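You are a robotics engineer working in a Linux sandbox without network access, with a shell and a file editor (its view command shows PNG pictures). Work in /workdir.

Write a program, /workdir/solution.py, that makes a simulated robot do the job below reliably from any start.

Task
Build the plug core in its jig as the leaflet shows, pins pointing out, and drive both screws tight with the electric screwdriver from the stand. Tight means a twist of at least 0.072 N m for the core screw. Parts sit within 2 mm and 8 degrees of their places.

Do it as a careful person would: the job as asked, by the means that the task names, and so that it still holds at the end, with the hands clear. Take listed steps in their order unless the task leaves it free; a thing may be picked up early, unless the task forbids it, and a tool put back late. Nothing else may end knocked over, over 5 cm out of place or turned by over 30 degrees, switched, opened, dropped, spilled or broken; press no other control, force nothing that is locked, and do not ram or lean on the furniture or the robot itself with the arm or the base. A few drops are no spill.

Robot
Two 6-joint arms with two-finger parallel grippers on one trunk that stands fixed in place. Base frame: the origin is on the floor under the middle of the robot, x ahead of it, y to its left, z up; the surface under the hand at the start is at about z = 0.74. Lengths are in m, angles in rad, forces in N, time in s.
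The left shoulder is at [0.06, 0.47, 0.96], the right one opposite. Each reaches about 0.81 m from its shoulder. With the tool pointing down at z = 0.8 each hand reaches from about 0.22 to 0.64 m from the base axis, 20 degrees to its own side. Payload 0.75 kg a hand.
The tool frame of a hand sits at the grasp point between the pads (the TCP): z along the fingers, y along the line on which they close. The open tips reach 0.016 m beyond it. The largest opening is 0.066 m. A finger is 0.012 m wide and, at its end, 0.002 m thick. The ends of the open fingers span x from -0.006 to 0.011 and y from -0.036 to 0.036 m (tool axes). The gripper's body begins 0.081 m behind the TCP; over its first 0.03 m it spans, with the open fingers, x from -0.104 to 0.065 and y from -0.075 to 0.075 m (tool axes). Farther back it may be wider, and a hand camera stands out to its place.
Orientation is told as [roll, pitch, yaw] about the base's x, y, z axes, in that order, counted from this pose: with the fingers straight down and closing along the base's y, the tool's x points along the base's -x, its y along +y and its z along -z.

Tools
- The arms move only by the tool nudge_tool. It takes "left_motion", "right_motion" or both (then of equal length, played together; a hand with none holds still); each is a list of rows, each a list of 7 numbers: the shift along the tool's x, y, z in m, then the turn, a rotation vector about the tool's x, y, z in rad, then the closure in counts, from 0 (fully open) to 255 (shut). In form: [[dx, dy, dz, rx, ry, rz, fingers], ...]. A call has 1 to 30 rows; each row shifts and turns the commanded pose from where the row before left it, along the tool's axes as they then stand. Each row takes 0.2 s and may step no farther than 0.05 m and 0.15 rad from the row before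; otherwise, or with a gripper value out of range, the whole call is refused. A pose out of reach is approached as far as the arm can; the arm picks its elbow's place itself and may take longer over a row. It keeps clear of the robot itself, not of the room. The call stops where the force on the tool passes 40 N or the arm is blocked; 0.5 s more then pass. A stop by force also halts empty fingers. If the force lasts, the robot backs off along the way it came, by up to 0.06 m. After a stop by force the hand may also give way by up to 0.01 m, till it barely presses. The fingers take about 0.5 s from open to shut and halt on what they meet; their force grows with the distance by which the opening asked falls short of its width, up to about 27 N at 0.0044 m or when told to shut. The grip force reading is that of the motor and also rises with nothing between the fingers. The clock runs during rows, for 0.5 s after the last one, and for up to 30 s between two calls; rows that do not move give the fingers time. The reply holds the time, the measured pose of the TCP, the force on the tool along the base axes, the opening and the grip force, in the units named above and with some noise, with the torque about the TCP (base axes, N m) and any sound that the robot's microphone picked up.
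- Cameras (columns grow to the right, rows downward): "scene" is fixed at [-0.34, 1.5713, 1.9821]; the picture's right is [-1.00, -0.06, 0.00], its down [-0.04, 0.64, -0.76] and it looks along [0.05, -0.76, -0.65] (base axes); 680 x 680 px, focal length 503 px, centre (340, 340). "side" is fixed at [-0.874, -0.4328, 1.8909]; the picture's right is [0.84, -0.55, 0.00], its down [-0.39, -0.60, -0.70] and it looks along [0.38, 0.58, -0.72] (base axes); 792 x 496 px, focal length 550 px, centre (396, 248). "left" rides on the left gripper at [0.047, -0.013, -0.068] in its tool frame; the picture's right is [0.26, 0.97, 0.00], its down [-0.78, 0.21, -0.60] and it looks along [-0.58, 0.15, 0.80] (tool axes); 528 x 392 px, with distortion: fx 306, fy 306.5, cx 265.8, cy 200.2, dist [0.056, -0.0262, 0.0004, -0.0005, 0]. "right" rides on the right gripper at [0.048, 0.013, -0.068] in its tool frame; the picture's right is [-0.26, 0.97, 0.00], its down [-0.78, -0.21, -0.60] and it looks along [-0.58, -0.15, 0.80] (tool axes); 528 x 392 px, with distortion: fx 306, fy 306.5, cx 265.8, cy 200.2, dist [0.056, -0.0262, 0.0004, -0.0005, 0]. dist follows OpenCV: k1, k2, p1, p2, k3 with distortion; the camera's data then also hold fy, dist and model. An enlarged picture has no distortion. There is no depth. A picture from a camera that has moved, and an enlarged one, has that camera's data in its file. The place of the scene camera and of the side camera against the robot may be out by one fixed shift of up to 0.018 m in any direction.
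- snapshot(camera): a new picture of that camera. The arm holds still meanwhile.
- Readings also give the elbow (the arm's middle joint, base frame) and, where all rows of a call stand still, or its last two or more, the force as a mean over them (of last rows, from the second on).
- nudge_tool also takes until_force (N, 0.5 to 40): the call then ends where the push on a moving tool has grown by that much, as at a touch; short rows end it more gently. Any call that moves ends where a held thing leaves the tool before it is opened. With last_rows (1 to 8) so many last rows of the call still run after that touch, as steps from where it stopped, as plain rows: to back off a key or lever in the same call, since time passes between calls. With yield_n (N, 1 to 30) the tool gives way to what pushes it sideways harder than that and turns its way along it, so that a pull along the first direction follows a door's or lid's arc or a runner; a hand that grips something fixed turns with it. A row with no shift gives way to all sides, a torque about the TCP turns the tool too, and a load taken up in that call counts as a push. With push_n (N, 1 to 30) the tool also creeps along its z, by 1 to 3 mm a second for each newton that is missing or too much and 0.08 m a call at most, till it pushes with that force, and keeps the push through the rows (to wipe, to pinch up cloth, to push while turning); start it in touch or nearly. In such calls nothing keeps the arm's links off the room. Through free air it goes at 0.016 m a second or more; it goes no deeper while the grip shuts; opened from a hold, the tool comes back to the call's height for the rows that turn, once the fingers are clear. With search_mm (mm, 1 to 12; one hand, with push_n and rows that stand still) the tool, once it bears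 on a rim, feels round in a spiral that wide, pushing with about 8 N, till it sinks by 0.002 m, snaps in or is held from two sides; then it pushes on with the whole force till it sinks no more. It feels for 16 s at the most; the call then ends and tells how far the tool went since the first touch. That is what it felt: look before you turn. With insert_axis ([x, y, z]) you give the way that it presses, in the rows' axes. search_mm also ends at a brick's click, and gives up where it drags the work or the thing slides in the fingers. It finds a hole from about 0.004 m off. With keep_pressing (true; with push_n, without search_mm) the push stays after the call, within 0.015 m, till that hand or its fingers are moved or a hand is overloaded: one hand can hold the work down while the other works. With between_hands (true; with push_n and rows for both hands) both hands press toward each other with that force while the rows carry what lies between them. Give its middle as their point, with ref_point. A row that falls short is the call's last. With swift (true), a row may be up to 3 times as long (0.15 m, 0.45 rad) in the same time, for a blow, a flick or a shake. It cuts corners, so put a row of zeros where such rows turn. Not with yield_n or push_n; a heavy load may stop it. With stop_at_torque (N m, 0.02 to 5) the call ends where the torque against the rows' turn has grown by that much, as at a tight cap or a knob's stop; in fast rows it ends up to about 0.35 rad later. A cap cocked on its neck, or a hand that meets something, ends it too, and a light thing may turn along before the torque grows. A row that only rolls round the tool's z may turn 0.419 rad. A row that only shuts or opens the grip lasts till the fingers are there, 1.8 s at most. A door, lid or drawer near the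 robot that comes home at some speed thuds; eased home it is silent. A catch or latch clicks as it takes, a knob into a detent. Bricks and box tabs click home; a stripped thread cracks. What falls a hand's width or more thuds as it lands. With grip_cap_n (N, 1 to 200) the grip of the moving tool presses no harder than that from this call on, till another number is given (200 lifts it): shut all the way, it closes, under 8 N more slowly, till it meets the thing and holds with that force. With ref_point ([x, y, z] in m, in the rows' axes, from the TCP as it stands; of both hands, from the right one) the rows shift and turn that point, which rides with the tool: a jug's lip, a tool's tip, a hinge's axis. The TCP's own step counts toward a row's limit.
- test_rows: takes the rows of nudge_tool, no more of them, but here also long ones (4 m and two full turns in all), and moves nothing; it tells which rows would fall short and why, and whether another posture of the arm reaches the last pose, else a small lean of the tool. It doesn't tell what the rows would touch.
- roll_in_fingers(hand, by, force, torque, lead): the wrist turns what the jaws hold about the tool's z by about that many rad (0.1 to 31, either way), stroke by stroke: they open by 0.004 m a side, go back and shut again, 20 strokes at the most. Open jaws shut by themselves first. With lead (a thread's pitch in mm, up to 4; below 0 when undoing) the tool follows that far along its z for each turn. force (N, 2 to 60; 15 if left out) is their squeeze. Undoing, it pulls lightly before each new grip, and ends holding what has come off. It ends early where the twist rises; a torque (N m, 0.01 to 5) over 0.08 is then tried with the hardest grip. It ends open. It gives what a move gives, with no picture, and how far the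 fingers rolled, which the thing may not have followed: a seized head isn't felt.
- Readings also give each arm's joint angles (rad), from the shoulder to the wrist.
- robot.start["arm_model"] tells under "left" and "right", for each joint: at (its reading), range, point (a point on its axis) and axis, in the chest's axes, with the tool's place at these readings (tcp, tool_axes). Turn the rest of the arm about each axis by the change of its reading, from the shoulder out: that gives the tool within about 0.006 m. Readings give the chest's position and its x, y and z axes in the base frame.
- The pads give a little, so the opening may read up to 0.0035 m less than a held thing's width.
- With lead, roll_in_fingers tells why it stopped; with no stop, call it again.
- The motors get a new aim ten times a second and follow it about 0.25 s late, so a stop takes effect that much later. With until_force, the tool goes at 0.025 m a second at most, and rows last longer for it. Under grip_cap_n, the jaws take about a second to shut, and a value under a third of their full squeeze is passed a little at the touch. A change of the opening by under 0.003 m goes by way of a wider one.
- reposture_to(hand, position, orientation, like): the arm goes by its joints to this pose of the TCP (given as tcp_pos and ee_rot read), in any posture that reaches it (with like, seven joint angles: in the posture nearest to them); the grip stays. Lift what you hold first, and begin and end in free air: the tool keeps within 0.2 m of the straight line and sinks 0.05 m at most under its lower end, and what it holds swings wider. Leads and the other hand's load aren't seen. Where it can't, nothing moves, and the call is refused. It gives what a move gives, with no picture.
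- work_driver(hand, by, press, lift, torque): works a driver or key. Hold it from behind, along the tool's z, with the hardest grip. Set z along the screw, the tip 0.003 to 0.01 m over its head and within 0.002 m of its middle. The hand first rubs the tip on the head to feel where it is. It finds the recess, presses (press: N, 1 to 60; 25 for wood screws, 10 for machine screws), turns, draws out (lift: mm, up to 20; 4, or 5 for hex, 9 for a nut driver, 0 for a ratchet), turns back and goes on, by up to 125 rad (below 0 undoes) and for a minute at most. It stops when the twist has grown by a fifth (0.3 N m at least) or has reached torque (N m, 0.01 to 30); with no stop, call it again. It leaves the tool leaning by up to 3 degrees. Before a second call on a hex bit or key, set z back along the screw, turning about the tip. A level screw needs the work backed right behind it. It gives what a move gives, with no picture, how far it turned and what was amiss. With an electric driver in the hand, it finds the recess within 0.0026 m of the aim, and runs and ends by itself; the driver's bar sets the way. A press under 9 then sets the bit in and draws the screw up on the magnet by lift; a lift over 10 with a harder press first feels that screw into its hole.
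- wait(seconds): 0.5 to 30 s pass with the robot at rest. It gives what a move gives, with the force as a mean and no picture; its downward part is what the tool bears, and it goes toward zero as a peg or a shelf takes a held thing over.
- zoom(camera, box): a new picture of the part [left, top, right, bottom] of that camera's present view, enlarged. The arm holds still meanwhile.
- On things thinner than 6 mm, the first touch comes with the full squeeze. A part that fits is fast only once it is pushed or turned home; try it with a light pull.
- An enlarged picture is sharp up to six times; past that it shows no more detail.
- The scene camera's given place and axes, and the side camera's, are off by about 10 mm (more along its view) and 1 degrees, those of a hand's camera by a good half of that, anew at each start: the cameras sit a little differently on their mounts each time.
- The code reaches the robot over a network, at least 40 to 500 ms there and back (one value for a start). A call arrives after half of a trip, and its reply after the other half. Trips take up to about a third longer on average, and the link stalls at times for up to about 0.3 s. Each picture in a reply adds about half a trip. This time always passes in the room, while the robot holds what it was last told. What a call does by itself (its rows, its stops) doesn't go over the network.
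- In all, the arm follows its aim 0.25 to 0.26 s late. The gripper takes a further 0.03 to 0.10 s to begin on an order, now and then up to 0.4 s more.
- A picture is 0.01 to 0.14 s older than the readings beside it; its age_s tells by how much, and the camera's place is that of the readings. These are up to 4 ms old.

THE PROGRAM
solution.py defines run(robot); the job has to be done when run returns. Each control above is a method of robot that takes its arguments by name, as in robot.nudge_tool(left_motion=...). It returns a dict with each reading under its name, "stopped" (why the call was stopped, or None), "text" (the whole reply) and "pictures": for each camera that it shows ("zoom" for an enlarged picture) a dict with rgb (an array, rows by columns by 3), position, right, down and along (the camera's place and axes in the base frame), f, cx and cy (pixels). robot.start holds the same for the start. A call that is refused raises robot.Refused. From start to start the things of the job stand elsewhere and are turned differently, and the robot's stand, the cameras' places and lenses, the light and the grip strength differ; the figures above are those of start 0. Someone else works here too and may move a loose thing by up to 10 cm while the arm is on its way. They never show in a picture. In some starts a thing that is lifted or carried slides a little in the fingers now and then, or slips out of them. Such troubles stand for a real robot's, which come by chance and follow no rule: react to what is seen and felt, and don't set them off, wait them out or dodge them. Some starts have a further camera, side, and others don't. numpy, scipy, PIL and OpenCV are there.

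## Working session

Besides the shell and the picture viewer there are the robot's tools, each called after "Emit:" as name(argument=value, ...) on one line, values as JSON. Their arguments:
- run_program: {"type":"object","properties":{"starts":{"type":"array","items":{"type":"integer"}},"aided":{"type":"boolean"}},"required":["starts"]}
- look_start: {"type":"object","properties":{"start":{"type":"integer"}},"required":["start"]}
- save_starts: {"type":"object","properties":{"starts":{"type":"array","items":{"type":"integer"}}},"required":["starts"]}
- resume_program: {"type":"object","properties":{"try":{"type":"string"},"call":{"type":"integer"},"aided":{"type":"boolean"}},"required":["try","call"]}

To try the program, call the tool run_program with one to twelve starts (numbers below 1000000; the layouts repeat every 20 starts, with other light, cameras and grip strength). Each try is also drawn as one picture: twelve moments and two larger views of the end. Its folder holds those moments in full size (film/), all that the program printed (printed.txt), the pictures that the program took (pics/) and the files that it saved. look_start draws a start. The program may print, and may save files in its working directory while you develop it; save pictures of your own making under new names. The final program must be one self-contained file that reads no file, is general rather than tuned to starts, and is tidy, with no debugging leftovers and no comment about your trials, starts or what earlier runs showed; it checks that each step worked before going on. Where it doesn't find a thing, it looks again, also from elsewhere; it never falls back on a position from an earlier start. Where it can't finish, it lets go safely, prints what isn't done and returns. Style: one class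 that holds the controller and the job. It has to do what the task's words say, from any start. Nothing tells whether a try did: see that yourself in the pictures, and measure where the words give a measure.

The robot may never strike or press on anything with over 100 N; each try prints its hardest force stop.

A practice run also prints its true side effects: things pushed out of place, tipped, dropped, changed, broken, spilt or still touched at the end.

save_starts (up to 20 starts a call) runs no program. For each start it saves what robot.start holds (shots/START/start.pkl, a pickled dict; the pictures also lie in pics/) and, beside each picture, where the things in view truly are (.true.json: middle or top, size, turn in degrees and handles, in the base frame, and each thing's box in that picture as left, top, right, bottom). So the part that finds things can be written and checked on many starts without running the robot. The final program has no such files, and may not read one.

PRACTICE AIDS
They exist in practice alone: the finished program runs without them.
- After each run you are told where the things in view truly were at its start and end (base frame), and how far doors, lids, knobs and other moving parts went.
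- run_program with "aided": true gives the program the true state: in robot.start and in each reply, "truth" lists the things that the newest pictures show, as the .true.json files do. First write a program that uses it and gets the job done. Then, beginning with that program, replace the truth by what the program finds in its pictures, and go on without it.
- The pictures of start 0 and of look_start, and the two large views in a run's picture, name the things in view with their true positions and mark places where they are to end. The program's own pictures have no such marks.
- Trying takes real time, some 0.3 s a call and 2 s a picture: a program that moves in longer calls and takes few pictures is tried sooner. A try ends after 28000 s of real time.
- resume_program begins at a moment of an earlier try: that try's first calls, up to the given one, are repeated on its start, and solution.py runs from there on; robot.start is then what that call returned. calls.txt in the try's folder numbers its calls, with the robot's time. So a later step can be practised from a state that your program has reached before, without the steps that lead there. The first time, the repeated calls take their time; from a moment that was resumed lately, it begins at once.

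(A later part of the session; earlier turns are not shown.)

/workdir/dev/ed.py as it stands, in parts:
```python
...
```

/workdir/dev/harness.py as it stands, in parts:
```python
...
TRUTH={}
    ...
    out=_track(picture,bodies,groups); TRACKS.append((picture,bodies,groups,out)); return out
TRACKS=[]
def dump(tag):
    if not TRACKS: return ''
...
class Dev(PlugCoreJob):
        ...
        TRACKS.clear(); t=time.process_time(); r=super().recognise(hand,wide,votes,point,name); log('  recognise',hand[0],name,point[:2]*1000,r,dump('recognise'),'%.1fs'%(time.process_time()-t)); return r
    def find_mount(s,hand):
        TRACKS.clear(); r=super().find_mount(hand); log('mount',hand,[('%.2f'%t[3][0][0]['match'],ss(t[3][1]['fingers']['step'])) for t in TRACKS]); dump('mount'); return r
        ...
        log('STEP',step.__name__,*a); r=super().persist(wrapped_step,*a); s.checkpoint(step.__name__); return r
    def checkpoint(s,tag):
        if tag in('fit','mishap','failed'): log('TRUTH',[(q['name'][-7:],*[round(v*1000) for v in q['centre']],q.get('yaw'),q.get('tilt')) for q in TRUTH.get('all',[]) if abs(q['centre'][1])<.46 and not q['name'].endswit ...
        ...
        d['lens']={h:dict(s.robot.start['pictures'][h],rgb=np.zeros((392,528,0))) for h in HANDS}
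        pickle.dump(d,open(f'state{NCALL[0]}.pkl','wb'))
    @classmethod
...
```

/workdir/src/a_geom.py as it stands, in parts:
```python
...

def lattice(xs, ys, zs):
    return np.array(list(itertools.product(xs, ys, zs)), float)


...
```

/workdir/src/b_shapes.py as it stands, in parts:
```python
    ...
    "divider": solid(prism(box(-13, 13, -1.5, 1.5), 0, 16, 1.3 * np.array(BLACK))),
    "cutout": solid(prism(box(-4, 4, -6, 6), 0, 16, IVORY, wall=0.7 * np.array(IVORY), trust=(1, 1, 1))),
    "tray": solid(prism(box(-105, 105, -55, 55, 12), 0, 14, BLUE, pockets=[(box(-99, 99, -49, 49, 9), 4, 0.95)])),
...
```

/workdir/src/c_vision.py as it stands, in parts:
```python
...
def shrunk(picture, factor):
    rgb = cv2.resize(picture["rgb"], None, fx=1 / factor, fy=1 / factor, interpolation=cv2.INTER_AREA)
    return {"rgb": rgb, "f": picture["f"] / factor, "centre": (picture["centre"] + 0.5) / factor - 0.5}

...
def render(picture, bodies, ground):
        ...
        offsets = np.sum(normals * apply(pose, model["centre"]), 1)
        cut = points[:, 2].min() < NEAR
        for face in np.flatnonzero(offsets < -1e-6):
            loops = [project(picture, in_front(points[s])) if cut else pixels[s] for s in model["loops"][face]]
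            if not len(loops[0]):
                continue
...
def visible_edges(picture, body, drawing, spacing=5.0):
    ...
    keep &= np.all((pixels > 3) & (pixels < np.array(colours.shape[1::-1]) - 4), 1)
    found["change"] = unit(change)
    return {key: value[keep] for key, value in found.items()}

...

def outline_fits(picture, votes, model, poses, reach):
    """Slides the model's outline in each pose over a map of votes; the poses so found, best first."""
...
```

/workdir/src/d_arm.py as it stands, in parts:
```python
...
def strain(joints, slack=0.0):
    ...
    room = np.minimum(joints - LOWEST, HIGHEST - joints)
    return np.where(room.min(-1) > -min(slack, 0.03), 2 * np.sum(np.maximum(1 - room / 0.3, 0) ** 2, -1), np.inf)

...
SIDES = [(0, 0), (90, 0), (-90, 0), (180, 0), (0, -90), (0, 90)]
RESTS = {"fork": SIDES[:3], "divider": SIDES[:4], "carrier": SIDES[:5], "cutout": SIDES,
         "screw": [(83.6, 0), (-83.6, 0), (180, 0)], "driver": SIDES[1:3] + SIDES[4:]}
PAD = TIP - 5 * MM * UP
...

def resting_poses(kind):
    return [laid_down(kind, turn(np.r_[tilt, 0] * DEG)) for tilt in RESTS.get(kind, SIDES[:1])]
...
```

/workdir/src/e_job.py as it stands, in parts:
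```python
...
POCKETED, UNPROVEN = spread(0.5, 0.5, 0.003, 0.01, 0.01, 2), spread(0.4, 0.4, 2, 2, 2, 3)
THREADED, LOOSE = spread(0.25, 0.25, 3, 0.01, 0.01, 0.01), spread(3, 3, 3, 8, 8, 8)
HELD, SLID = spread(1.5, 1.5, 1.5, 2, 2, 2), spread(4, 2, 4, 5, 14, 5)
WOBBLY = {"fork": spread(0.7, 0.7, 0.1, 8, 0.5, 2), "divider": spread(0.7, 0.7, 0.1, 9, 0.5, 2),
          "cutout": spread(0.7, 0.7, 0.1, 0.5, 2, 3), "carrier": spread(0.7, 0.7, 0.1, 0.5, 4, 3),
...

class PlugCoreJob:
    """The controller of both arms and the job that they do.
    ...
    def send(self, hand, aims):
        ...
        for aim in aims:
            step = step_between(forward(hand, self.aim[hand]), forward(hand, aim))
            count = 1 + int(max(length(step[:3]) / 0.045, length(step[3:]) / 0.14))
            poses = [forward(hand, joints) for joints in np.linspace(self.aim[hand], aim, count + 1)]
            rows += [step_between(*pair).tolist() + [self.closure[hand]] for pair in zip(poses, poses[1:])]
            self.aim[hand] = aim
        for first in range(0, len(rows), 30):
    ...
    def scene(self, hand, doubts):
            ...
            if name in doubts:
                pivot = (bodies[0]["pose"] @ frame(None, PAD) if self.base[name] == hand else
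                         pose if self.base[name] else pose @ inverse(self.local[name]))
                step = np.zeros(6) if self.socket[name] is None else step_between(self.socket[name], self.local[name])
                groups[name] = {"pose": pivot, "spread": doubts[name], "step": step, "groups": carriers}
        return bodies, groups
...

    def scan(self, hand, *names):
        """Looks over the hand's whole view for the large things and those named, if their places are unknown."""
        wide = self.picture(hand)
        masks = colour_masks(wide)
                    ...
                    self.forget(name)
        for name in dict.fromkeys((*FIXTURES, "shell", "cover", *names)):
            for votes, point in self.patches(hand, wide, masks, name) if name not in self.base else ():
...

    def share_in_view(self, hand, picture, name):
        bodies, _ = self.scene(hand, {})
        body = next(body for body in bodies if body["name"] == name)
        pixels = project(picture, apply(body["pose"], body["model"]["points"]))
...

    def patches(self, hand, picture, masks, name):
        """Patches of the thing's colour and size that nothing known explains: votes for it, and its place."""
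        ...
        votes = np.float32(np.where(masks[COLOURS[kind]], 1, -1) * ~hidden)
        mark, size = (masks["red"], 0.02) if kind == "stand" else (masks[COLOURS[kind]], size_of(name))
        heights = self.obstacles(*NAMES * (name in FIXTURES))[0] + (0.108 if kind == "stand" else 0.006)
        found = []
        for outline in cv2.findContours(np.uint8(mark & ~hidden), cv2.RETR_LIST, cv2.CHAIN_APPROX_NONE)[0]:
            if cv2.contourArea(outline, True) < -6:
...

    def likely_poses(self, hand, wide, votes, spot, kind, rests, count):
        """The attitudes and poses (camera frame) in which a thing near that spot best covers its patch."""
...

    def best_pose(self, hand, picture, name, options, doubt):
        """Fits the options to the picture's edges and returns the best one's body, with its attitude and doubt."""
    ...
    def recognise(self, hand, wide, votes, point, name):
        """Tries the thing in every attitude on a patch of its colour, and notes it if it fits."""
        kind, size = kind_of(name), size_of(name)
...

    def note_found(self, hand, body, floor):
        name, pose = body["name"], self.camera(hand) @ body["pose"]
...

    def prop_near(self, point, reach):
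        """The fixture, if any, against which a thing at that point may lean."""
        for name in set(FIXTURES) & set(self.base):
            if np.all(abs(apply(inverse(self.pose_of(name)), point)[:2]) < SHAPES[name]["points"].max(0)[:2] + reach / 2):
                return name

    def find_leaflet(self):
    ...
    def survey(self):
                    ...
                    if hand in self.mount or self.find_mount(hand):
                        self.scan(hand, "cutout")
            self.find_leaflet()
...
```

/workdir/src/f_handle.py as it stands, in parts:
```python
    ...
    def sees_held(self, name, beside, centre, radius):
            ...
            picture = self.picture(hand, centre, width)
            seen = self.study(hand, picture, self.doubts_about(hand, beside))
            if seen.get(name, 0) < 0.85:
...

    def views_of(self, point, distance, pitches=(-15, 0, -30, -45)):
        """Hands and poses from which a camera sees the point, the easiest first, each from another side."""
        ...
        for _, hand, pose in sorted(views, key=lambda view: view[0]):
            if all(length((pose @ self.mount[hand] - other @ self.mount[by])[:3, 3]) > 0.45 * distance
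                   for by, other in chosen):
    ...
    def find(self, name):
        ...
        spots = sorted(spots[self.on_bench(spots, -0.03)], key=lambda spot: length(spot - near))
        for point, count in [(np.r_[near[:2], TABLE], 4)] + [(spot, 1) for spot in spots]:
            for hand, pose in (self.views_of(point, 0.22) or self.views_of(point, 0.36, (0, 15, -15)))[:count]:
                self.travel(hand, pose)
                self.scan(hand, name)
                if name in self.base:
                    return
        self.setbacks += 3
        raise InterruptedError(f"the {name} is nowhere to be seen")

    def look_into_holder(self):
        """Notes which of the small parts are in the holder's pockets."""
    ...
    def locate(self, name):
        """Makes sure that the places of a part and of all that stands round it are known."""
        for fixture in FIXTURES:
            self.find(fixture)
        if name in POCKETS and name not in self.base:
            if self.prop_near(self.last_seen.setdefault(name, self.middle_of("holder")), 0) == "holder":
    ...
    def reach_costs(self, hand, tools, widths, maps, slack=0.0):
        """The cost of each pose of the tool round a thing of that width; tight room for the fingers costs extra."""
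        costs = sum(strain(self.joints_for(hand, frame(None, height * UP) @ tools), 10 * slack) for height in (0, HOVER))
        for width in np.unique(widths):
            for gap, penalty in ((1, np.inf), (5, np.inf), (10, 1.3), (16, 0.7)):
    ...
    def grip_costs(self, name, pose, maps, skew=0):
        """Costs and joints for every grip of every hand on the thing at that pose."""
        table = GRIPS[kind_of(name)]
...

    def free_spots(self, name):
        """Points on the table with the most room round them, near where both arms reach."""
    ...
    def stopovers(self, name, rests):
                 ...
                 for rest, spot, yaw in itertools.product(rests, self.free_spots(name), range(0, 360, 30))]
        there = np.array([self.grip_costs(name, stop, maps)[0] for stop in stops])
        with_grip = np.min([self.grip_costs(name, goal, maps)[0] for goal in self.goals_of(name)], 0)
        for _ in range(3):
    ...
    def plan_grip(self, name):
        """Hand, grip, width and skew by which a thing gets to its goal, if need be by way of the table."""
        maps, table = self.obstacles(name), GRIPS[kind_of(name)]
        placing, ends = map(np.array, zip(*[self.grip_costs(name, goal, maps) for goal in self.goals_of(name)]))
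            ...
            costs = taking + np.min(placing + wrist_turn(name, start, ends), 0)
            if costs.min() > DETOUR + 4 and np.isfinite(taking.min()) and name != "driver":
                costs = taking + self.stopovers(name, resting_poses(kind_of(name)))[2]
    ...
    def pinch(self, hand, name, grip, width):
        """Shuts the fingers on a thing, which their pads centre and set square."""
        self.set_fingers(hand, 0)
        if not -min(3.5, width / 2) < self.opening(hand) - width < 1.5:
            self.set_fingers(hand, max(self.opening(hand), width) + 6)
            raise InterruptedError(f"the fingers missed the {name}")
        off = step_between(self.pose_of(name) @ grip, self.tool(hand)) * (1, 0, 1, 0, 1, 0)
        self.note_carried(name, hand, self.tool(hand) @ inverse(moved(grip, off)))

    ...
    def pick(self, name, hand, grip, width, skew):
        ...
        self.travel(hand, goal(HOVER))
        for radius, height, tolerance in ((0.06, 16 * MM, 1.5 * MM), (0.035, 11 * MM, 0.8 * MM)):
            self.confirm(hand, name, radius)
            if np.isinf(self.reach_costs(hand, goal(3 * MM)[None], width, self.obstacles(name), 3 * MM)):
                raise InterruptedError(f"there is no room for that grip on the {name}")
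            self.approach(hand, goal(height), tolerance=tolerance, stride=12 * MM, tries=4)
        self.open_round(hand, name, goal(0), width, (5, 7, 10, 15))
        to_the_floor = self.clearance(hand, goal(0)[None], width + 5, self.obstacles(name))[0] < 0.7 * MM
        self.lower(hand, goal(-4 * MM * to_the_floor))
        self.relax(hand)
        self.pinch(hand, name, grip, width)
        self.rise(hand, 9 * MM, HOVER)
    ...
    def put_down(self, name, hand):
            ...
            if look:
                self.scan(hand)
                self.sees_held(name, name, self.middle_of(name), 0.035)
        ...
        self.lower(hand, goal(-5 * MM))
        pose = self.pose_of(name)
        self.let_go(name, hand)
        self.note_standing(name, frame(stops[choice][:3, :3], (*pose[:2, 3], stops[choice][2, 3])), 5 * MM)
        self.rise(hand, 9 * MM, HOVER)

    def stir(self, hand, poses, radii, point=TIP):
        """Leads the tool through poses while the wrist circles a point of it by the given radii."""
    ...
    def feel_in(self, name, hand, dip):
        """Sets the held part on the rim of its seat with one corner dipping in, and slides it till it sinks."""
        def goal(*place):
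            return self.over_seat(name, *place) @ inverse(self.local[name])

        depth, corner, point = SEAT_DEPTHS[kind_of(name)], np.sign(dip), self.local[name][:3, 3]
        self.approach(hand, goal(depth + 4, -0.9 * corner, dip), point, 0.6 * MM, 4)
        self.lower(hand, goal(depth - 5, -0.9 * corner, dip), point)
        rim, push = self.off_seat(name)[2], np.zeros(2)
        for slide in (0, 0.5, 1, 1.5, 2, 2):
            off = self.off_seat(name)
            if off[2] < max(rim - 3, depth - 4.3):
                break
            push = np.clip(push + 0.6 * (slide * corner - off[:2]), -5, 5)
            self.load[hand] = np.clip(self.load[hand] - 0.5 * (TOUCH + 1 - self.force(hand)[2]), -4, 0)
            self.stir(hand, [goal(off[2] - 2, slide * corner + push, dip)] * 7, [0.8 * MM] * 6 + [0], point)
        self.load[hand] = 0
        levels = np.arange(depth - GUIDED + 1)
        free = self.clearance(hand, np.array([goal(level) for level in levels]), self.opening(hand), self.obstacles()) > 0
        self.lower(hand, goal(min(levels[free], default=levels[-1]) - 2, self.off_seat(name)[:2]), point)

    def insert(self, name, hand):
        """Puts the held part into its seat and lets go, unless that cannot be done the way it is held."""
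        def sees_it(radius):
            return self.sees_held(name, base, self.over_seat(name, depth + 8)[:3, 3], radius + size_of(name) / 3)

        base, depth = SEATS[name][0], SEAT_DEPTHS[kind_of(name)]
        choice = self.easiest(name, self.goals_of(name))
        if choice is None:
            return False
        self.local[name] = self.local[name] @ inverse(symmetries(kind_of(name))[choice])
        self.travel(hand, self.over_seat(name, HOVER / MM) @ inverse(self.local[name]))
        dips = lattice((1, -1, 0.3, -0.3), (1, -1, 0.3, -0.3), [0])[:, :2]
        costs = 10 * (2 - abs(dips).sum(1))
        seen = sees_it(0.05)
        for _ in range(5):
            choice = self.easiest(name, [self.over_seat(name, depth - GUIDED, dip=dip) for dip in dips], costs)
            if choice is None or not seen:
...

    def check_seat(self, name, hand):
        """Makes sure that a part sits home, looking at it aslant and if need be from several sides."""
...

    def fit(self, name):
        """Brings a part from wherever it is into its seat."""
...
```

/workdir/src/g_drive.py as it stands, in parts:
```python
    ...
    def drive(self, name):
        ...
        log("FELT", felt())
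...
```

View /workdir/v/m.png

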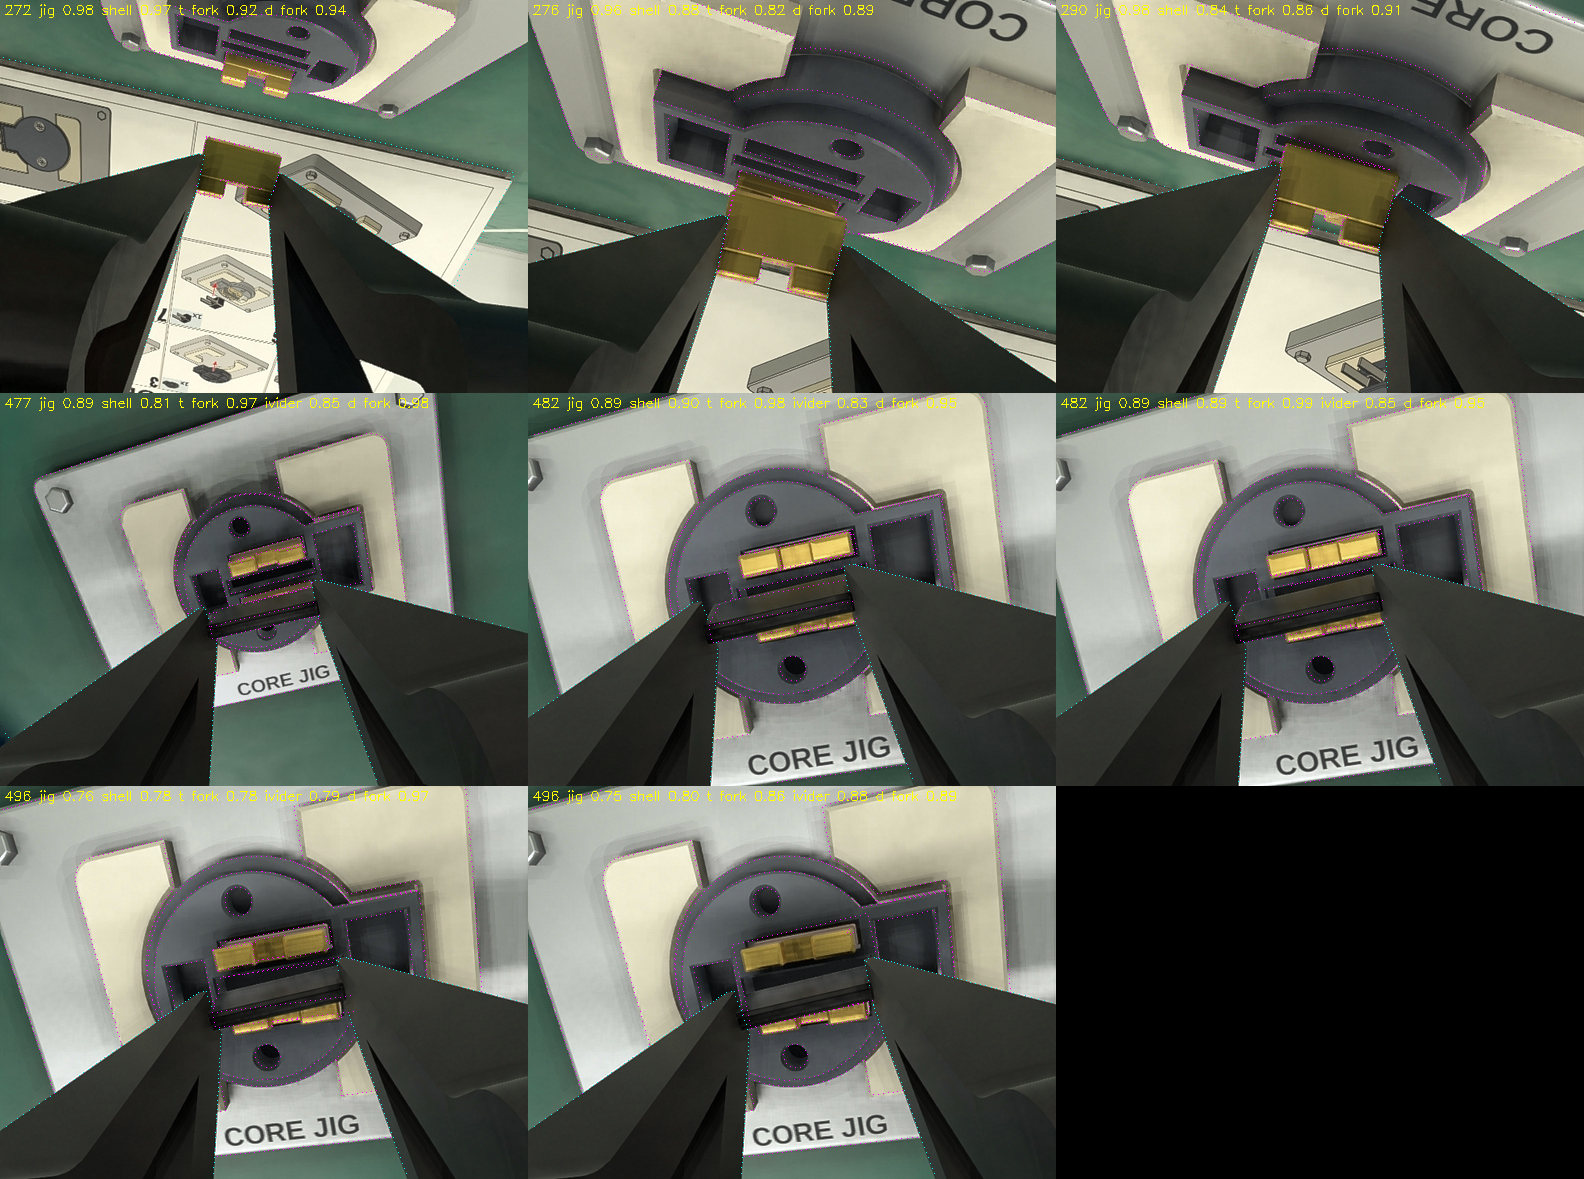

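```bash
cd /workdir/dev && python - <<'EOF'
from ed import *
sub(B,'wall=0.7 * np.array(IVORY), trust=(1, 1, 1))),','wall=0.7 * np.array(IVORY), trust=(1, 1, 1),\n                          bevel=0.35)),')
sub(B,'prism(box(-4, 4, -6, 6), 0, 16, IVORY','prism(box(-3.85, 3.85, -5.85, 5.85), 0, 16, IVORY')
sub(A,'''def lattice(''','''def facing(point, side=(1, 0, 0)):
    """A pose at a point of the camera's frame, with its z along the line of sight and its y toward `side`."""
    across = unit(np.cross(side, point))
    return frame(np.c_[across, np.cross(unit(point), across), unit(point)], point)


def lattice(''')
# vision
sub(C,'''    return {"rgb": rgb, "f": picture["f"] / factor, "centre": (picture["centre"] + 0.5) / factor - 0.5}''','''    return dict(picture, rgb=rgb, f=picture["f"] / factor, centre=(picture["centre"] + 0.5) / factor - 0.5)''')
sub(C,'''    found["change"] = unit(change)
''','''    if "known" in picture:
        keep &= sample(picture["known"]["edges"], project(picture["known"], points)) < 0.5
    found["change"] = unit(change)
''')
span(C,'def outline_fits(',None,'''def edge_field(rgb):
    """At each pixel the strength of the edge, as a vector at twice its angle."""
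    across, down = np.split(slopes_of({"rgb": rgb}, 0), 2, -1)
    return np.stack([np.sum(across ** 2 - down ** 2, -1), np.sum(2 * across * down, -1)], -1)


def outline_fits(picture, votes, model, poses, reach):
    """Slides the model's outline in each pose over a map of votes; the poses so found, best first.

    Where the edges of known things are marked in the picture, all its other edges vote too.
    """
    def cut(image):
        return cv2.warpAffine(cv2.GaussianBlur(image, (0, 0), 0.4 / scale), np.c_[np.eye(2) * scale, slack - corner],
                              (56 + 2 * slack,) * 2)

    middle = model["points"].mean(0)
    centre = apply(poses[0], middle)
    scale = 22 * centre[2] / picture["f"] / length(model["points"] - middle).max()
    slack = int(reach / centre[2] * picture["f"] * scale) + 1
    corner = project(picture, centre) * scale - 28
    window = {"rgb": np.zeros((56, 56, 3)), "f": picture["f"] * scale, "centre": picture["centre"] * scale - corner}
    clues = cut(votes)
    if "known" in picture:
        clues = np.dstack([clues, edge_field(cut(picture["rgb"])) * cut(1 - picture["known"]["edges"])[..., None]])
    fits = []
    for pose in poses:
        colours, _, outline = render(window, [{"model": model, "pose": pose}], BLUE)
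        pattern = (outline + 1) / max(np.sum(outline + 1), 1)
        if "known" in picture:
            pattern = np.dstack([0.12 * (outline + 1), edge_field(colours)])
            pattern /= 10 * length(pattern.ravel()) + 1
        _, score, _, place = cv2.minMaxLoc(cv2.matchTemplate(clues, pattern, cv2.TM_CCORR))
        shift = (np.array(place) - slack) * centre[2] / window["f"]
        fits.append((score, shifted(pose, np.r_[shift, 0])))
    return sorted(fits, key=lambda fit: -fit[0])


def fit_to_looks(looks, model, pose, doubt):
    """Fits one thing to pictures from several places; returns its pose and its body in each of them."""
    middle = apply(pose, model["points"].mean(0))
    weights, pulls, found = np.zeros((6, 6)), np.zeros(6), []
    for look in looks:
        to_camera = inverse(look["camera"])
        pivot = facing(apply(to_camera, middle))
        body = {"name": "sought", "model": model, "pose": to_camera @ pose, "groups": ["sought"], "fitted": True}
        bodies, groups = track(look, [*look["bodies"], body],
                               {"sought": {"pose": pivot, "spread": doubt, "step": np.zeros(6)}})
        axes = np.kron(np.eye(2), (look["camera"] @ pivot)[:3, :3])
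        weight = axes / spread(1, 1, 8, 3, 3, 1) ** 2 * (0.01 + bodies[-1]["match"] ** 4)
        weights, pulls = weights + weight @ axes.T, pulls + weight @ groups["sought"]["step"]
        found.append(bodies[-1])
    step = np.linalg.solve(weights, pulls)
    return frame(turn(step[3:]), middle + step[:3]) @ frame(None, -middle) @ pose, found
''')
sub(C,'''        cut = points[:, 2].min() < NEAR
''','''        cut = points[:, 2].min() < NEAR
        if not cut and (np.any(pixels.max(0) < 0) or np.any(pixels.min(0) > (width, height))):
            continue
''')
# job
sub(E,'spread(3, 3, 3, 8, 8, 8)','spread(3, 3, 0.15, 3, 3, 6)')
sub(E,'HELD, SLID = spread(1.5, 1.5, 1.5, 2, 2, 2), spread(4, 2, 4, 5, 14, 5)','HELD, SLID = spread(1.5, 0.3, 0.15, 0.4, 3, 1.5), spread(3, 0.6, 0.3, 0.8, 14, 3)')
sub(E,'''            step = step_between(forward(hand, self.aim[hand]), forward(hand, aim))
            count = 1 + int(max(length(step[:3]) / 0.045, length(step[3:]) / 0.14))
            poses = [forward(hand, joints) for joints in np.linspace(self.aim[hand], aim, count + 1)]
            rows += [step_between(*pair).tolist() + [self.closure[hand]] for pair in zip(poses, poses[1:])]
''','''            for count in itertools.count(2):
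                poses = [forward(hand, joints) for joints in np.linspace(self.aim[hand], aim, count)]
                steps = np.array([step_between(*pair) for pair in zip(poses, poses[1:])])
                if length(steps[:, :3]).max() < 0.047 and length(steps[:, 3:]).max() < 0.145:
                    break
            rows += [step + [self.closure[hand]] for step in steps.tolist()]
''')
span(E,'''                pivot = (bodies[0]["pose"] @ frame(None, PAD) if''','''                groups[name] = {"pose": pivot''','''                pivot, step = pose, np.zeros(6)
                if self.socket[name] is not None:
                    step = step_between(self.socket[name], self.local[name])
                elif self.base[name] == hand:
                    pivot = facing(apply(bodies[0]["pose"], PAD), bodies[0]["pose"][:3, 1])
                elif self.base[name]:
                    pivot = facing(apply(to_camera, self.middle_of(name)))
                else:
                    pivot = pose @ inverse(self.local[name])
''')
span(E,'''    def scan(self, hand, *names):''','''        wide = self.picture(hand)''','''    def scan(self, hand):
        """Looks over the hand's whole view for those large things whose places are unknown."""
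''')
sub(E,'''for name in dict.fromkeys((*FIXTURES, "shell", "cover", *names)):''','''for name in (*FIXTURES, "shell", "cover", *{"driver"} & set(self.last_seen)):''')
sub(E,'''                    break

    def share_in_view''','''                    break
        return wide, masks

    def share_in_view''')
sub(E,'self.scan(hand, "cutout")','self.scan(hand)')
span(E,'''    def patches(self''','''        mark, size = (masks''','''    def votes_for(self, hand, picture, masks, name):
        """For each pixel 1 if it has the thing's colour, -1 if not, and 0 if something known may have it there."""
        colour, (bodies, _) = COLOURS[kind_of(name)], self.scene(hand, {})
        shades, _, owners = render(picture, bodies, GREEN)
        alike = [number for number, body in enumerate(bodies)
                 if body["name"] in ("fingers", "driver", "leaflet") or COLOURS[kind_of(body["name"])] == colour]
        known = np.isin(owners, alike) | (colour == "black") & (shades.max(2) < 70)
        return np.float32(np.where(masks[colour], 1, -1) * (cv2.dilate(np.uint8(known), np.ones((5, 5))) == 0))

    def patches(self, hand, picture, masks, name):
        """Patches of the thing's colour and size that nothing known explains: votes for it, and its place."""
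        kind, camera, votes = kind_of(name), self.camera(hand), self.votes_for(hand, picture, masks, name)
''')
sub(E,'np.uint8(mark & ~hidden)','np.uint8(mark & (votes != 0))')
span(E,'''    def likely_poses(''','''    def best_pose(''','''    def likely_poses(self, hand, picture, votes, spot, kind, rests, count, reach):
        """The attitudes and poses (camera frame) in which a thing near that spot fits the picture, best first."""
        options, stride = [], 6 if size_of(kind) > 0.1 else 15
        for rest in rests:
            yaws = np.arange(0, 360 if abs(rest[2, 2]) < 0.999 else ALIKE_AFTER.get(kind, 360), stride) - 180
            poses = inverse(self.camera(hand)) @ np.array([frame(about_z(yaw * DEG), spot) @ rest for yaw in yaws])
            options += [(score, kind, rest, pose)
                        for score, pose in outline_fits(picture, votes, SHAPES[kind], poses, reach)[:count]]
        return [option[1:] for option in sorted(options, key=lambda option: -option[0]) if option[0] > 0.3]

''')
span(E,'''        """Tries the thing in every attitude on a patch''','''    def note_found''','''        """Tries a large thing in every attitude on a patch of its colour, and notes it if it fits."""
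        kind, size = kind_of(name), size_of(name)
        spot = np.r_[point[:2], TABLE if name in FIXTURES else height_under(self.obstacles()[0], point)]
        options = [option for rival in (("shell", "cover") if kind in ("shell", "cover") else (kind,))
                   for option in self.likely_poses(hand, wide, votes, spot, rival, resting_poses(rival), 8, size / 3)]
        if not options:
            return False
        close = self.picture(hand, apply(self.camera(hand) @ options[0][2], SHAPES[kind]["points"].mean(0)),
                             0.8 * size + 0.01)
        found = [self.best_pose(hand, close, name, options, spread(15, 15, 10, 3, 3, 10))]
        prop = self.prop_near(spot, size) if name in self.last_seen and name not in FIXTURES else None
        if prop and found[0]["match"] < 0.75 and name != "driver":
            options += self.likely_poses(hand, wide, votes, spot, kind, leaning_poses(kind), 2, size / 3)
            found.append(self.best_pose(hand, close, name, options, spread(5, 5, 5, 12, 12, 12)))
        body = max(found, key=lambda body: evidence([body]))
        if body["match"] < 0.6 or body["kind"] != kind or body["shown"] < 1.3 * size / body["pose"][2, 3] * close["f"]:
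            return False
        pose = self.camera(hand) @ body["pose"]
        rest = max(resting_poses(kind), key=lambda rest: rest[2, :3] @ pose[2, :3])
        if prop and rest[2, :3] @ pose[2, :3] < np.cos(6 * DEG):
            self.note_carried(name, prop, pose)
            return True
        self.note_standing(name, laid_flat(pose, rest, spot[2]), height_doubt=(0.3 if name in FIXTURES else 2) * MM)
        self.learn(hand, name, body["pose"] @ inverse(self.local[name]), body["doubt"])
        if name == "stand" and "driver" not in (*self.base, *self.last_seen):
            self.note_seated("driver", "stand", DRIVER_SOCKET)
        return True

''')
span(E,'''    def note_found''','''    def prop_near''','''    def close_look(self, hand, name, point, reach):
        """A close picture of where a small part may lie, and its likeliest poses there, each with its attitude."""
        kind, size = kind_of(name), size_of(name)
        prop = self.prop_near(point, size)
        if prop:
            self.study(hand, self.picture(hand, point, 0.07), self.doubts_about(hand, prop))
        look = self.picture(hand, point, reach + size)
        look.update(camera=self.camera(hand), bodies=self.scene(hand, {})[0])
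        brush = np.ones((2 + int(MM / length(point - look["camera"][:3, 3]) * look["f"]),) * 2)
        edges = cv2.morphologyEx(render(look, look["bodies"], GREEN)[0].sum(2), cv2.MORPH_GRADIENT, brush)
        look["known"] = dict(look, edges=np.float32(edges > 0))
        votes = self.votes_for(hand, look, colour_masks(look), name)
        spot, guesses = np.r_[point[:2], height_under(self.obstacles()[0], point)], []
        for flat in (True, False)[:1 + bool(prop)]:
            rests = resting_poses(kind) if flat else leaning_poses(kind)
            for _, rest, pose in self.likely_poses(hand, look, votes, spot, kind, rests, 3 if flat else 1, reach)[:8]:
                pose, bodies = fit_to_looks([look], SHAPES[kind], look["camera"] @ pose, LYING if flat else LEANING)
                guesses.append({"pose": pose, "rest": rest if flat else None, "bodies": bodies})
        return look, sorted(guesses, key=worth, reverse=True)[:5]

    def identify(self, name, look, guesses):
        """Tests guesses at a small part's pose from two more sides, and notes the best if it holds."""
        model, looks = SHAPES[kind_of(name)], [look]
        point = apply(guesses[0]["pose"], model["points"].mean(0))
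        for hand, pose in self.views_of(point, 0.15, (5, -10, 20), 0.7)[:2]:
            self.travel(hand, pose)
            look, more = self.close_look(hand, name, point, 10 * MM)
            looks, guesses = looks + [look], guesses + more
        heights = self.obstacles()[0]
        for guess in guesses:
            pose, rest = fit_to_looks(looks, model, guess["pose"], LOOSE)[0], guess["rest"]
            if rest is not None:
                points = apply(pose, np.vstack([model["points"], model["centre"]]))
                floors = height_under(heights, points)
                pose = laid_flat(pose, rest, floors[abs(floors - points[:, 2].min()).argmin()])
            guess.update(pose=pose, bodies=fit_to_looks(looks, model, pose, spread(1.5, 1.5, 0.15, 1, 1, 1.8))[1])
        best = max(guesses, key=worth)
        if np.mean([body["match"] for body in best["bodies"]]) < 0.68:
            return False
        if best["rest"] is None:
            self.note_carried(name, self.prop_near(point, 0.1), best["pose"])
        else:
            self.note_standing(name, best["pose"], 5 * MM)
        return True

''')
sub(E,'''        for name in set(FIXTURES) & set(self.base):
            if np.all(abs(apply(inverse(self.pose_of(name)), point)[:2]) < SHAPES[name]["points"].max(0)[:2] + reach / 2):
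                return name
''','''        gaps = [(max((abs(apply(inverse(self.pose_of(name)), point)) - SHAPES[name]["points"].max(0))[:2]), name)
                for name in FIXTURES if name in self.base]
        return min(gaps + [(reach / 2, "")])[1]
''')
sub(E,'''WOBBLY = {''','''LYING, LEANING = spread(1.5, 1.5, 0.3, 2, 2, 6), spread(1.5, 1.5, 0.3, 5, 5, 9)
WOBBLY = {''')
sub(E,'''class PlugCoreJob:''','''def worth(guess):
    """How well pictures bear out a guess at a part's pose; lying flat is likelier than leaning."""
    return evidence(guess["bodies"]) * (0.7 if guess["rest"] is None else 1)


class PlugCoreJob:''')
sub(D,'''def resting_poses(''','''def laid_flat(pose, rest, floor):
    """The pose nearest to the given one in which a thing has that attitude on a floor of that height."""
    on_floor = pose @ inverse(rest)
    return frame(about_z(yaw_of(on_floor)), (*on_floor[:2, 3], floor)) @ rest


def resting_poses(''')
sub(D,'''RESTS = {"fork": SIDES[:3], "divider": SIDES[:4], "carrier": SIDES[:5], "cutout": SIDES,
         "screw": [(83.6, 0), (-83.6, 0), (180, 0)], "driver": SIDES[1:3] + SIDES[4:]}''','''RESTS = {"fork": SIDES[:2] + SIDES[3:5], "divider": SIDES[:2], "carrier": SIDES[:5], "cutout": SIDES[:2] + SIDES[5:],
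         "screw": [(83.6, 0), (180, 0)], "driver": SIDES[1:3] + SIDES[4:]}''')
# handle
span(F,'''            seen = self.study(hand, picture, self.doubts_about(hand, beside))''','''    def views_of''','''            for doubt, needed in ((HELD, 0.55), (SLID, 0.78 if name in POCKETS else 0.6)):
                hold = self.local[name]
                if self.study(hand, picture, {**self.doubts_about(hand, beside), name: doubt}).get(name, 0) > needed:
                    return True
                self.local[name] = hold
        return False

''')
sub(F,'pitches=(-15, 0, -30, -45)):','pitches=(-15, 0, -30, -45), apart=0.45):')
sub(F,'> 0.45 * distance','> apart * distance')
sub(F,'''        for point, count in [(np.r_[near[:2], TABLE], 4)] + [(spot, 1) for spot in spots]:
            for hand, pose in (self.views_of(point, 0.22) or self.views_of(point, 0.36, (0, 15, -15)))[:count]:
                self.travel(hand, pose)
                self.scan(hand, name)
                if name in self.base:
                    return
''','''        tiles = apply(self.pose_of("jig"), lattice(range(-54, 55, 36), (-32, 0, 32), [20]) * MM) if self.done else []
        rounds = [(np.r_[near[:2], TABLE], 3, [])] + [(spot, 1, []) for spot in spots]
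        rounds.insert(4, (np.mean(tiles, 0) if self.done else near, 3, tiles))
        for point, count, also in rounds:
            for hand, pose in (self.views_of(point, 0.22) or self.views_of(point, 0.36, (0, 15, -15)))[:count]:
                self.travel(hand, pose)
                wide, masks = self.scan(hand)
                if name in POCKETS:
                    self.search(hand, name, [*(patch[1] for patch in self.patches(hand, wide, masks, name)), *also])
                if name in self.base:
                    return
''')
sub(F,'''    def look_into_holder''','''    def search(self, hand, name, points):
        """Looks closely at places where a small part may lie, and follows up the most promising."""
        leads = [self.close_look(hand, name, point, 18 * MM) for point in points]
        leads = [lead for lead in leads if lead[1] and lead[1][0]["bodies"][0]["match"] > 0.7]
        for lead in sorted(leads, key=lambda lead: -worth(lead[1][0]))[:2]:
            if self.identify(name, *lead):
                break

    def look_into_holder''')
sub(F,'''        for fixture in FIXTURES:
            self.find(fixture)
''','''        for other in (*FIXTURES, "shell", "cover"):
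            self.find(other)
''')
# stops: all symmetric twins of each attitude
sub(F,'''        there = np.array([self.grip_costs(name, stop, maps)[0] for stop in stops])
        with_grip''','''        stops = [stop @ twin for stop in stops for twin in symmetries(kind_of(name))[::6 if name in SCREWS else 1]]
        there = np.array([self.grip_costs(name, stop, maps)[0] for stop in stops])
        with_grip''')
sub(F,'''        costs = sum(strain(self.joints_for(hand, frame(None, height * UP) @ tools), 10 * slack) for height in (0, HOVER))
''','''        costs = np.where(tools[:, 2, 2] < np.where(tools[:, 2, 3] > TABLE + 0.08, 0.2, -0.5), 0.0, np.inf)
        for height in (0, HOVER):
            rows = np.isfinite(costs)
            if rows.any():
                costs[rows] += strain(self.joints_for(hand, frame(None, height * UP) @ tools[rows]), 10 * slack)
''')
span(F,'''        """Costs and joints for every grip''','''    def free_spots''','''        """The cost of every grip of every hand on the thing at that pose."""
        table = GRIPS[kind_of(name)]
        tools = pose @ table["pose"] @ skewed(skew)
        return np.concatenate([table["cost"] / 2 + self.reach_costs(hand, tools, table["width"], maps)
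                               for hand in self.mount])

''')
sub(F,'self.grip_costs(name, stop, maps)[0]','self.grip_costs(name, stop, maps)')
sub(F,'self.grip_costs(name, goal, maps)[0]','self.grip_costs(name, goal, maps)')
span(F,'''        maps, table = self.obstacles(name), GRIPS''','''            if costs.min() > DETOUR''','''        def joints(pose):
            return np.vstack([self.joints_for(hand, pose @ table["pose"]) for hand in self.mount])

        maps, table, pose = self.obstacles(name), GRIPS[kind_of(name)], self.pose_of(name)
        placing = np.min([self.grip_costs(name, goal, maps) + wrist_turn(name, joints(pose), joints(goal))
                          for goal in self.goals_of(name)], 0)
        for leeway, skew in ((1, 0), (3.5, 0), (3.5, 12), (3.5, -12)):
            taking = self.grip_costs(name, raised(pose, leeway * MM), maps, skew)
            costs = taking + placing
''')
sub(F,'''        self.set_fingers(hand, 0)
        if not -min(3.5''','''        self.set_fingers(hand, 0)
        if self.opening(hand) > width + 1.5:
            self.set_fingers(hand, self.opening(hand) + 4)
            self.approach(hand, raised(self.tool(hand), 3 * MM), tolerance=1 * MM, tries=3)
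            self.set_fingers(hand, 0)
        if not -min(3.5''')
span(F,'''        for radius, height, tolerance in ((0.06''','''        self.relax(hand)
        self.pinch(''','''        for radius, height, tolerance in ((0.06, 16 * MM, 1.5 * MM), (0.035, 11 * MM, 0.8 * MM)):
            self.confirm(hand, name, radius)
            if np.isinf(self.reach_costs(hand, goal(3 * MM)[None], width, self.obstacles(name), 5 * MM)):
                raise InterruptedError(f"there is no room for that grip on the {name}")
            self.approach(hand, goal(height), tolerance=tolerance, stride=12 * MM, tries=4)
        self.open_round(hand, name, goal(0), width, (5, 7, 10, 13))
        overlap = (apply(self.pose_of(name), SHAPES[kind_of(name)]["points"])[:, 2].max()
                   - apply(goal(0), TIP_CORNERS)[:, 2].min())
        self.lower(hand, goal(-4 * MM if overlap < 5 * MM else -0.5 * MM))
''')
sub(D,'-min(slack, 0.03)','-min(slack, 0.05)')
sub(F,'''        pose = self.pose_of(name)
        self.let_go(name, hand)
        self.note_standing(name, frame(stops[choice][:3, :3], (*pose[:2, 3], stops[choice][2, 3])), 5 * MM)
        self.rise(hand, 9 * MM, HOVER)
''','''        self.let_go(name, hand)
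        self.forget(name)
        self.rise(hand, 12 * MM, HOVER + 15 * MM)
        self.set_fingers(hand, OPEN)
''')
span(F,'''        """Sets the held part on the rim of its seat''','''    def insert(''','''        """Sets the held part on the rim of its seat with one corner dipping in, and slides it till it sinks.

        It comes down along the camera's line of sight, on which its place is least well known.
        """
        def goal(*place):
            return self.over_seat(name, *place) @ inverse(self.local[name])

        def on_sight(distance):
            return goal(rim + distance * sight[2], distance * sight[:2] - 0.9 * corner, dip)

        depth, corner, point = SEAT_DEPTHS[kind_of(name)], np.sign(dip), self.local[name][:3, 3]
        sight = unit(apply(inverse(self.over_seat(name, depth)), self.camera(hand)[:3, 3]))
        rim, push, circles = depth + 0.3, np.zeros(2), [0.8 * MM] * 6 + [0]
        self.approach(hand, raised(on_sight(2), 2.5 * MM), point, 0.6 * MM, 4)
        for distance in (2, 0, -2):
            self.lower(hand, raised(on_sight(distance), -0.5 * MM), point)
        self.lower(hand, goal(depth - 5, self.off_seat(name)[:2], dip), point)
        rim = self.off_seat(name)[2]
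        for slide in (0, 0.7, 1.4, 2, 2):
            off, force = self.off_seat(name), self.force(hand)
            if off[2] < max(rim - 2.5, depth - 4, 1.5) or length(force[:2]) > 6.5:
                break
            push += 0.4 * (slide * corner - off[:2]) * (length(force[:2]) < 4)
            self.load[hand] = np.clip(self.load[hand] - 0.4 * (TOUCH - force[2]), -3, 0)
            self.stir(hand, [goal(off[2] - 2, slide * corner + push, dip)] * 7, circles, point)
        self.load[hand], off = 0, self.off_seat(name)
        self.stir(hand, [goal(off[2] - 1.5, off[:2], dip * share) for share in np.linspace(1, 0, 7)], circles, point)
        levels = np.arange(depth - GUIDED + 1)
        free = self.clearance(hand, np.array([goal(level) for level in levels]), self.opening(hand), self.obstacles()) > 0
        self.lower(hand, goal(min(levels[free], default=levels[-1]) - 2, self.off_seat(name)[:2]), point)

''')
span(F,'''    def check_seat(''','''    def fit(''','''    def is_home(self, name, hand=None):
        """Whether a part sits home, seen aslant by the hand that has put it in or else from several sides."""
        self.note_seated(name, *SEATS[name])
        middle = self.middle_of(name)
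        if hand and unit(self.camera(hand)[:3, 3] - middle)[2] < np.cos(18 * DEG) and self.sits_right(hand, name):
            return True
        for hand, pose in self.views_of(middle, 0.14, (10, 0, 25))[:3]:
            self.travel(hand, pose)
            if self.sits_right(hand, name):
                return True
        self.forget(name)
        return False

''')
span(F,'''        for _ in range(5):
            if self.base.get(name) not in HANDS:''',None,'''        place = self.middle_of(name) if name in self.base else self.last_seen.get(name, UP)
        if self.base.get(name) not in HANDS and length((place - self.over_seat(name, 0)[:3, 3])[:2]) < 10 * MM:
            if self.is_home(name):
                return
        for _ in range(4):
            if self.base.get(name) not in HANDS:
                self.locate(name)
                self.pick(name, *self.plan_grip(name))
            hand = self.base[name]
            if not self.insert(name, hand):
                self.put_down(name, hand)
            elif self.is_home(name, hand):
                return
        raise InterruptedError(f"the {name} does not go home")
''')
sub(G,'''        press(DRIVING_PRESS - 3, start - 5, 15)
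        press(DRIVING_PRESS - 3 + np.clip(DRIVING_PRESS - felt(), 0, 8), start - 5, 6)
        firm = felt() > DRIVING_PRESS - 4
        log("FELT", felt())
''','''        press(DRIVING_PRESS - 3, start - 5, 12)
        for _ in range(4):
            press(np.clip(DRIVING_PRESS + 1 - felt(), 0, 5) - self.load[hand], start - 5, 7)
            log("FELT", felt(), self.load[hand], offset())
            if felt() > DRIVING_PRESS - 2:
                break
        firm = felt() > DRIVING_PRESS - 4
''')
sub(G,'''        self.persist(self.look_into_holder)
''','''        for name in POCKETS:
            self.persist(self.locate, name)
''')
sub(H,'''    def find_mount(''','''    def close_look(s,hand,name,point,reach):
        t=time.process_time(); look,g=super().close_look(hand,name,point,reach); TRACKS.clear()
        log('  close',hand[0],name,point*1000,[('F' if q['rest'] is not None else 'L')+'%.2f/%d'%(q['bodies'][0]['match'],q['bodies'][0]['shown']) for q in g[:3]],'%.1fs'%(time.process_time()-t))
        B=look['bodies']+(g[0]['bodies'] if g else []); TRACKS.append((look,B,{},(B,{'sought':{'step':np.zeros(6)}}))); dump('close'); s.checkpoint('close',name=name,point=point,hand=hand,reach=reach); return look,g
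    def identify(s,name,look,guesses):
        t=time.process_time(); GUESS.clear(); r=super().identify(name,look,guesses); TRACKS.clear()
        G=sorted({id(g):g for g in GUESS if len(g['bodies'])>1}.values(),key=_worth,reverse=True); mid=SHAPES[kind_of(name)]['points']; mid=(mid.max(0)+mid.min(0))/2
        log(' IDENT',name,r,'%.0fs'%(time.process_time()-t),*['%s%d %s %s t%.0f;'%('F' if g['rest'] is not None else 'L',_worth(g),np.array([b['match'] for b in g['bodies']]),(apply(g['pose'],mid)*1000).round(),np.arccos(np.clip(g['pose'][2,2],-1,1))/DEG) for g in G[:2]],
            'TRUE',[(*[round(v*1000) for v in q['centre']],q.get('tilt')) for q in TRUTH.get('all',[]) if q['name'].endswith(kind_of(name))]); return r
    def find_mount(''')
sub(H,'TRACKS=[]\n','TRACKS=[]; GUESS=[]; _worth=worth\ndef worth(g): GUESS.append(g); return _worth(g)\n')
sub(H,'def checkpoint(s,tag):','def checkpoint(s,tag,**extra):')
sub(H,"        pickle.dump(d,open(f'state","        d['extra']=extra; d['truth']=TRUTH.get('all'); pickle.dump(d,open(f'state")
EOF
cat > drop.py <<'EOF'
class Dropper(Dev):
    """dev only: lets each small part fall once somewhere between its place and the seat"""
    dropped=None
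    def insert(s,name,hand):
        if s.dropped is None: s.dropped=set(); s.rng=np.random.default_rng(int(abs(s.estimate).sum()*1e6)%99991)
        if name not in s.dropped and s.rng.random()<0.5:
            k=min(1,s.rng.uniform(0.05,1.2)); to=s.over_seat(name,0)[:3,3]+np.r_[s.rng.normal(0,.012,2),0]
            for f in (1,.7,.4,0):
                g=shifted(s.tool(hand),f*k*(to-s.middle_of(name))*(1,1,0)+UP*.012)
                if np.isfinite(s.reach_costs(hand,g[None],s.opening(hand),s.obstacles())[0]): break
            s.dropped.add(name); s.travel(hand,g); log('DROP',name,s.middle_of(name)*1000); s.set_fingers(hand,OPEN); s.set_fingers(hand,0); raise InterruptedError('dropped '+name)
        s.dropped.add(name)
        return super().insert(name,hand)
    def travel(s,*a):
        if time.time()-T0>2100: raise RuntimeError('dev time limit')
        return super().travel(*a)
T0=time.time()
def run(robot):
    j=Dropper(Counted(robot))
    try: j.work(); log('FINISHED')
    except Exception: log('FAILED',traceback.format_exc()); print(traceback.format_exc()[-100:]); j.checkpoint('failed')
    j.report()
EOF
cat > full.py <<'EOF'
class Limited(Dev):
    def travel(s,*a):
        if time.time()-T0>2400: raise RuntimeError('dev time limit')
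        return super().travel(*a)
T0=time.time()
def run(robot):
    j=Limited(Counted(robot))
    try: j.work(); log('FINISHED')
    except Exception: log('FAILED',traceback.format_exc()); print(traceback.format_exc()[-100:]); j.checkpoint('failed')
    j.report()
EOF
cat > quick.py <<'EOF'
def run(robot):
    j=Dev(Counted(robot))
    try:
        j.persist(j.survey)
        for n in POCKETS: j.persist(j.locate,n)
        for n in list(SEATS)[:2]: j.persist(j.fit,n); j.done.append(n)
    except Exception: log('FAILED',traceback.format_exc()); print(traceback.format_exc()[-600:])
EOF
cd ..; ./mk quick; python dev/lay.py 12 16
```

```text
12  l50/17 l22/29 l4/-29 r26/24* r12/24* r17/42 l50/24 l8/36 r8/36 r42/70 31s
16  l50/0 l22/0 l22/6 r26/18 r8/6* r17/18 l50/0 l8/12 r8/12 r42/70 20s
```

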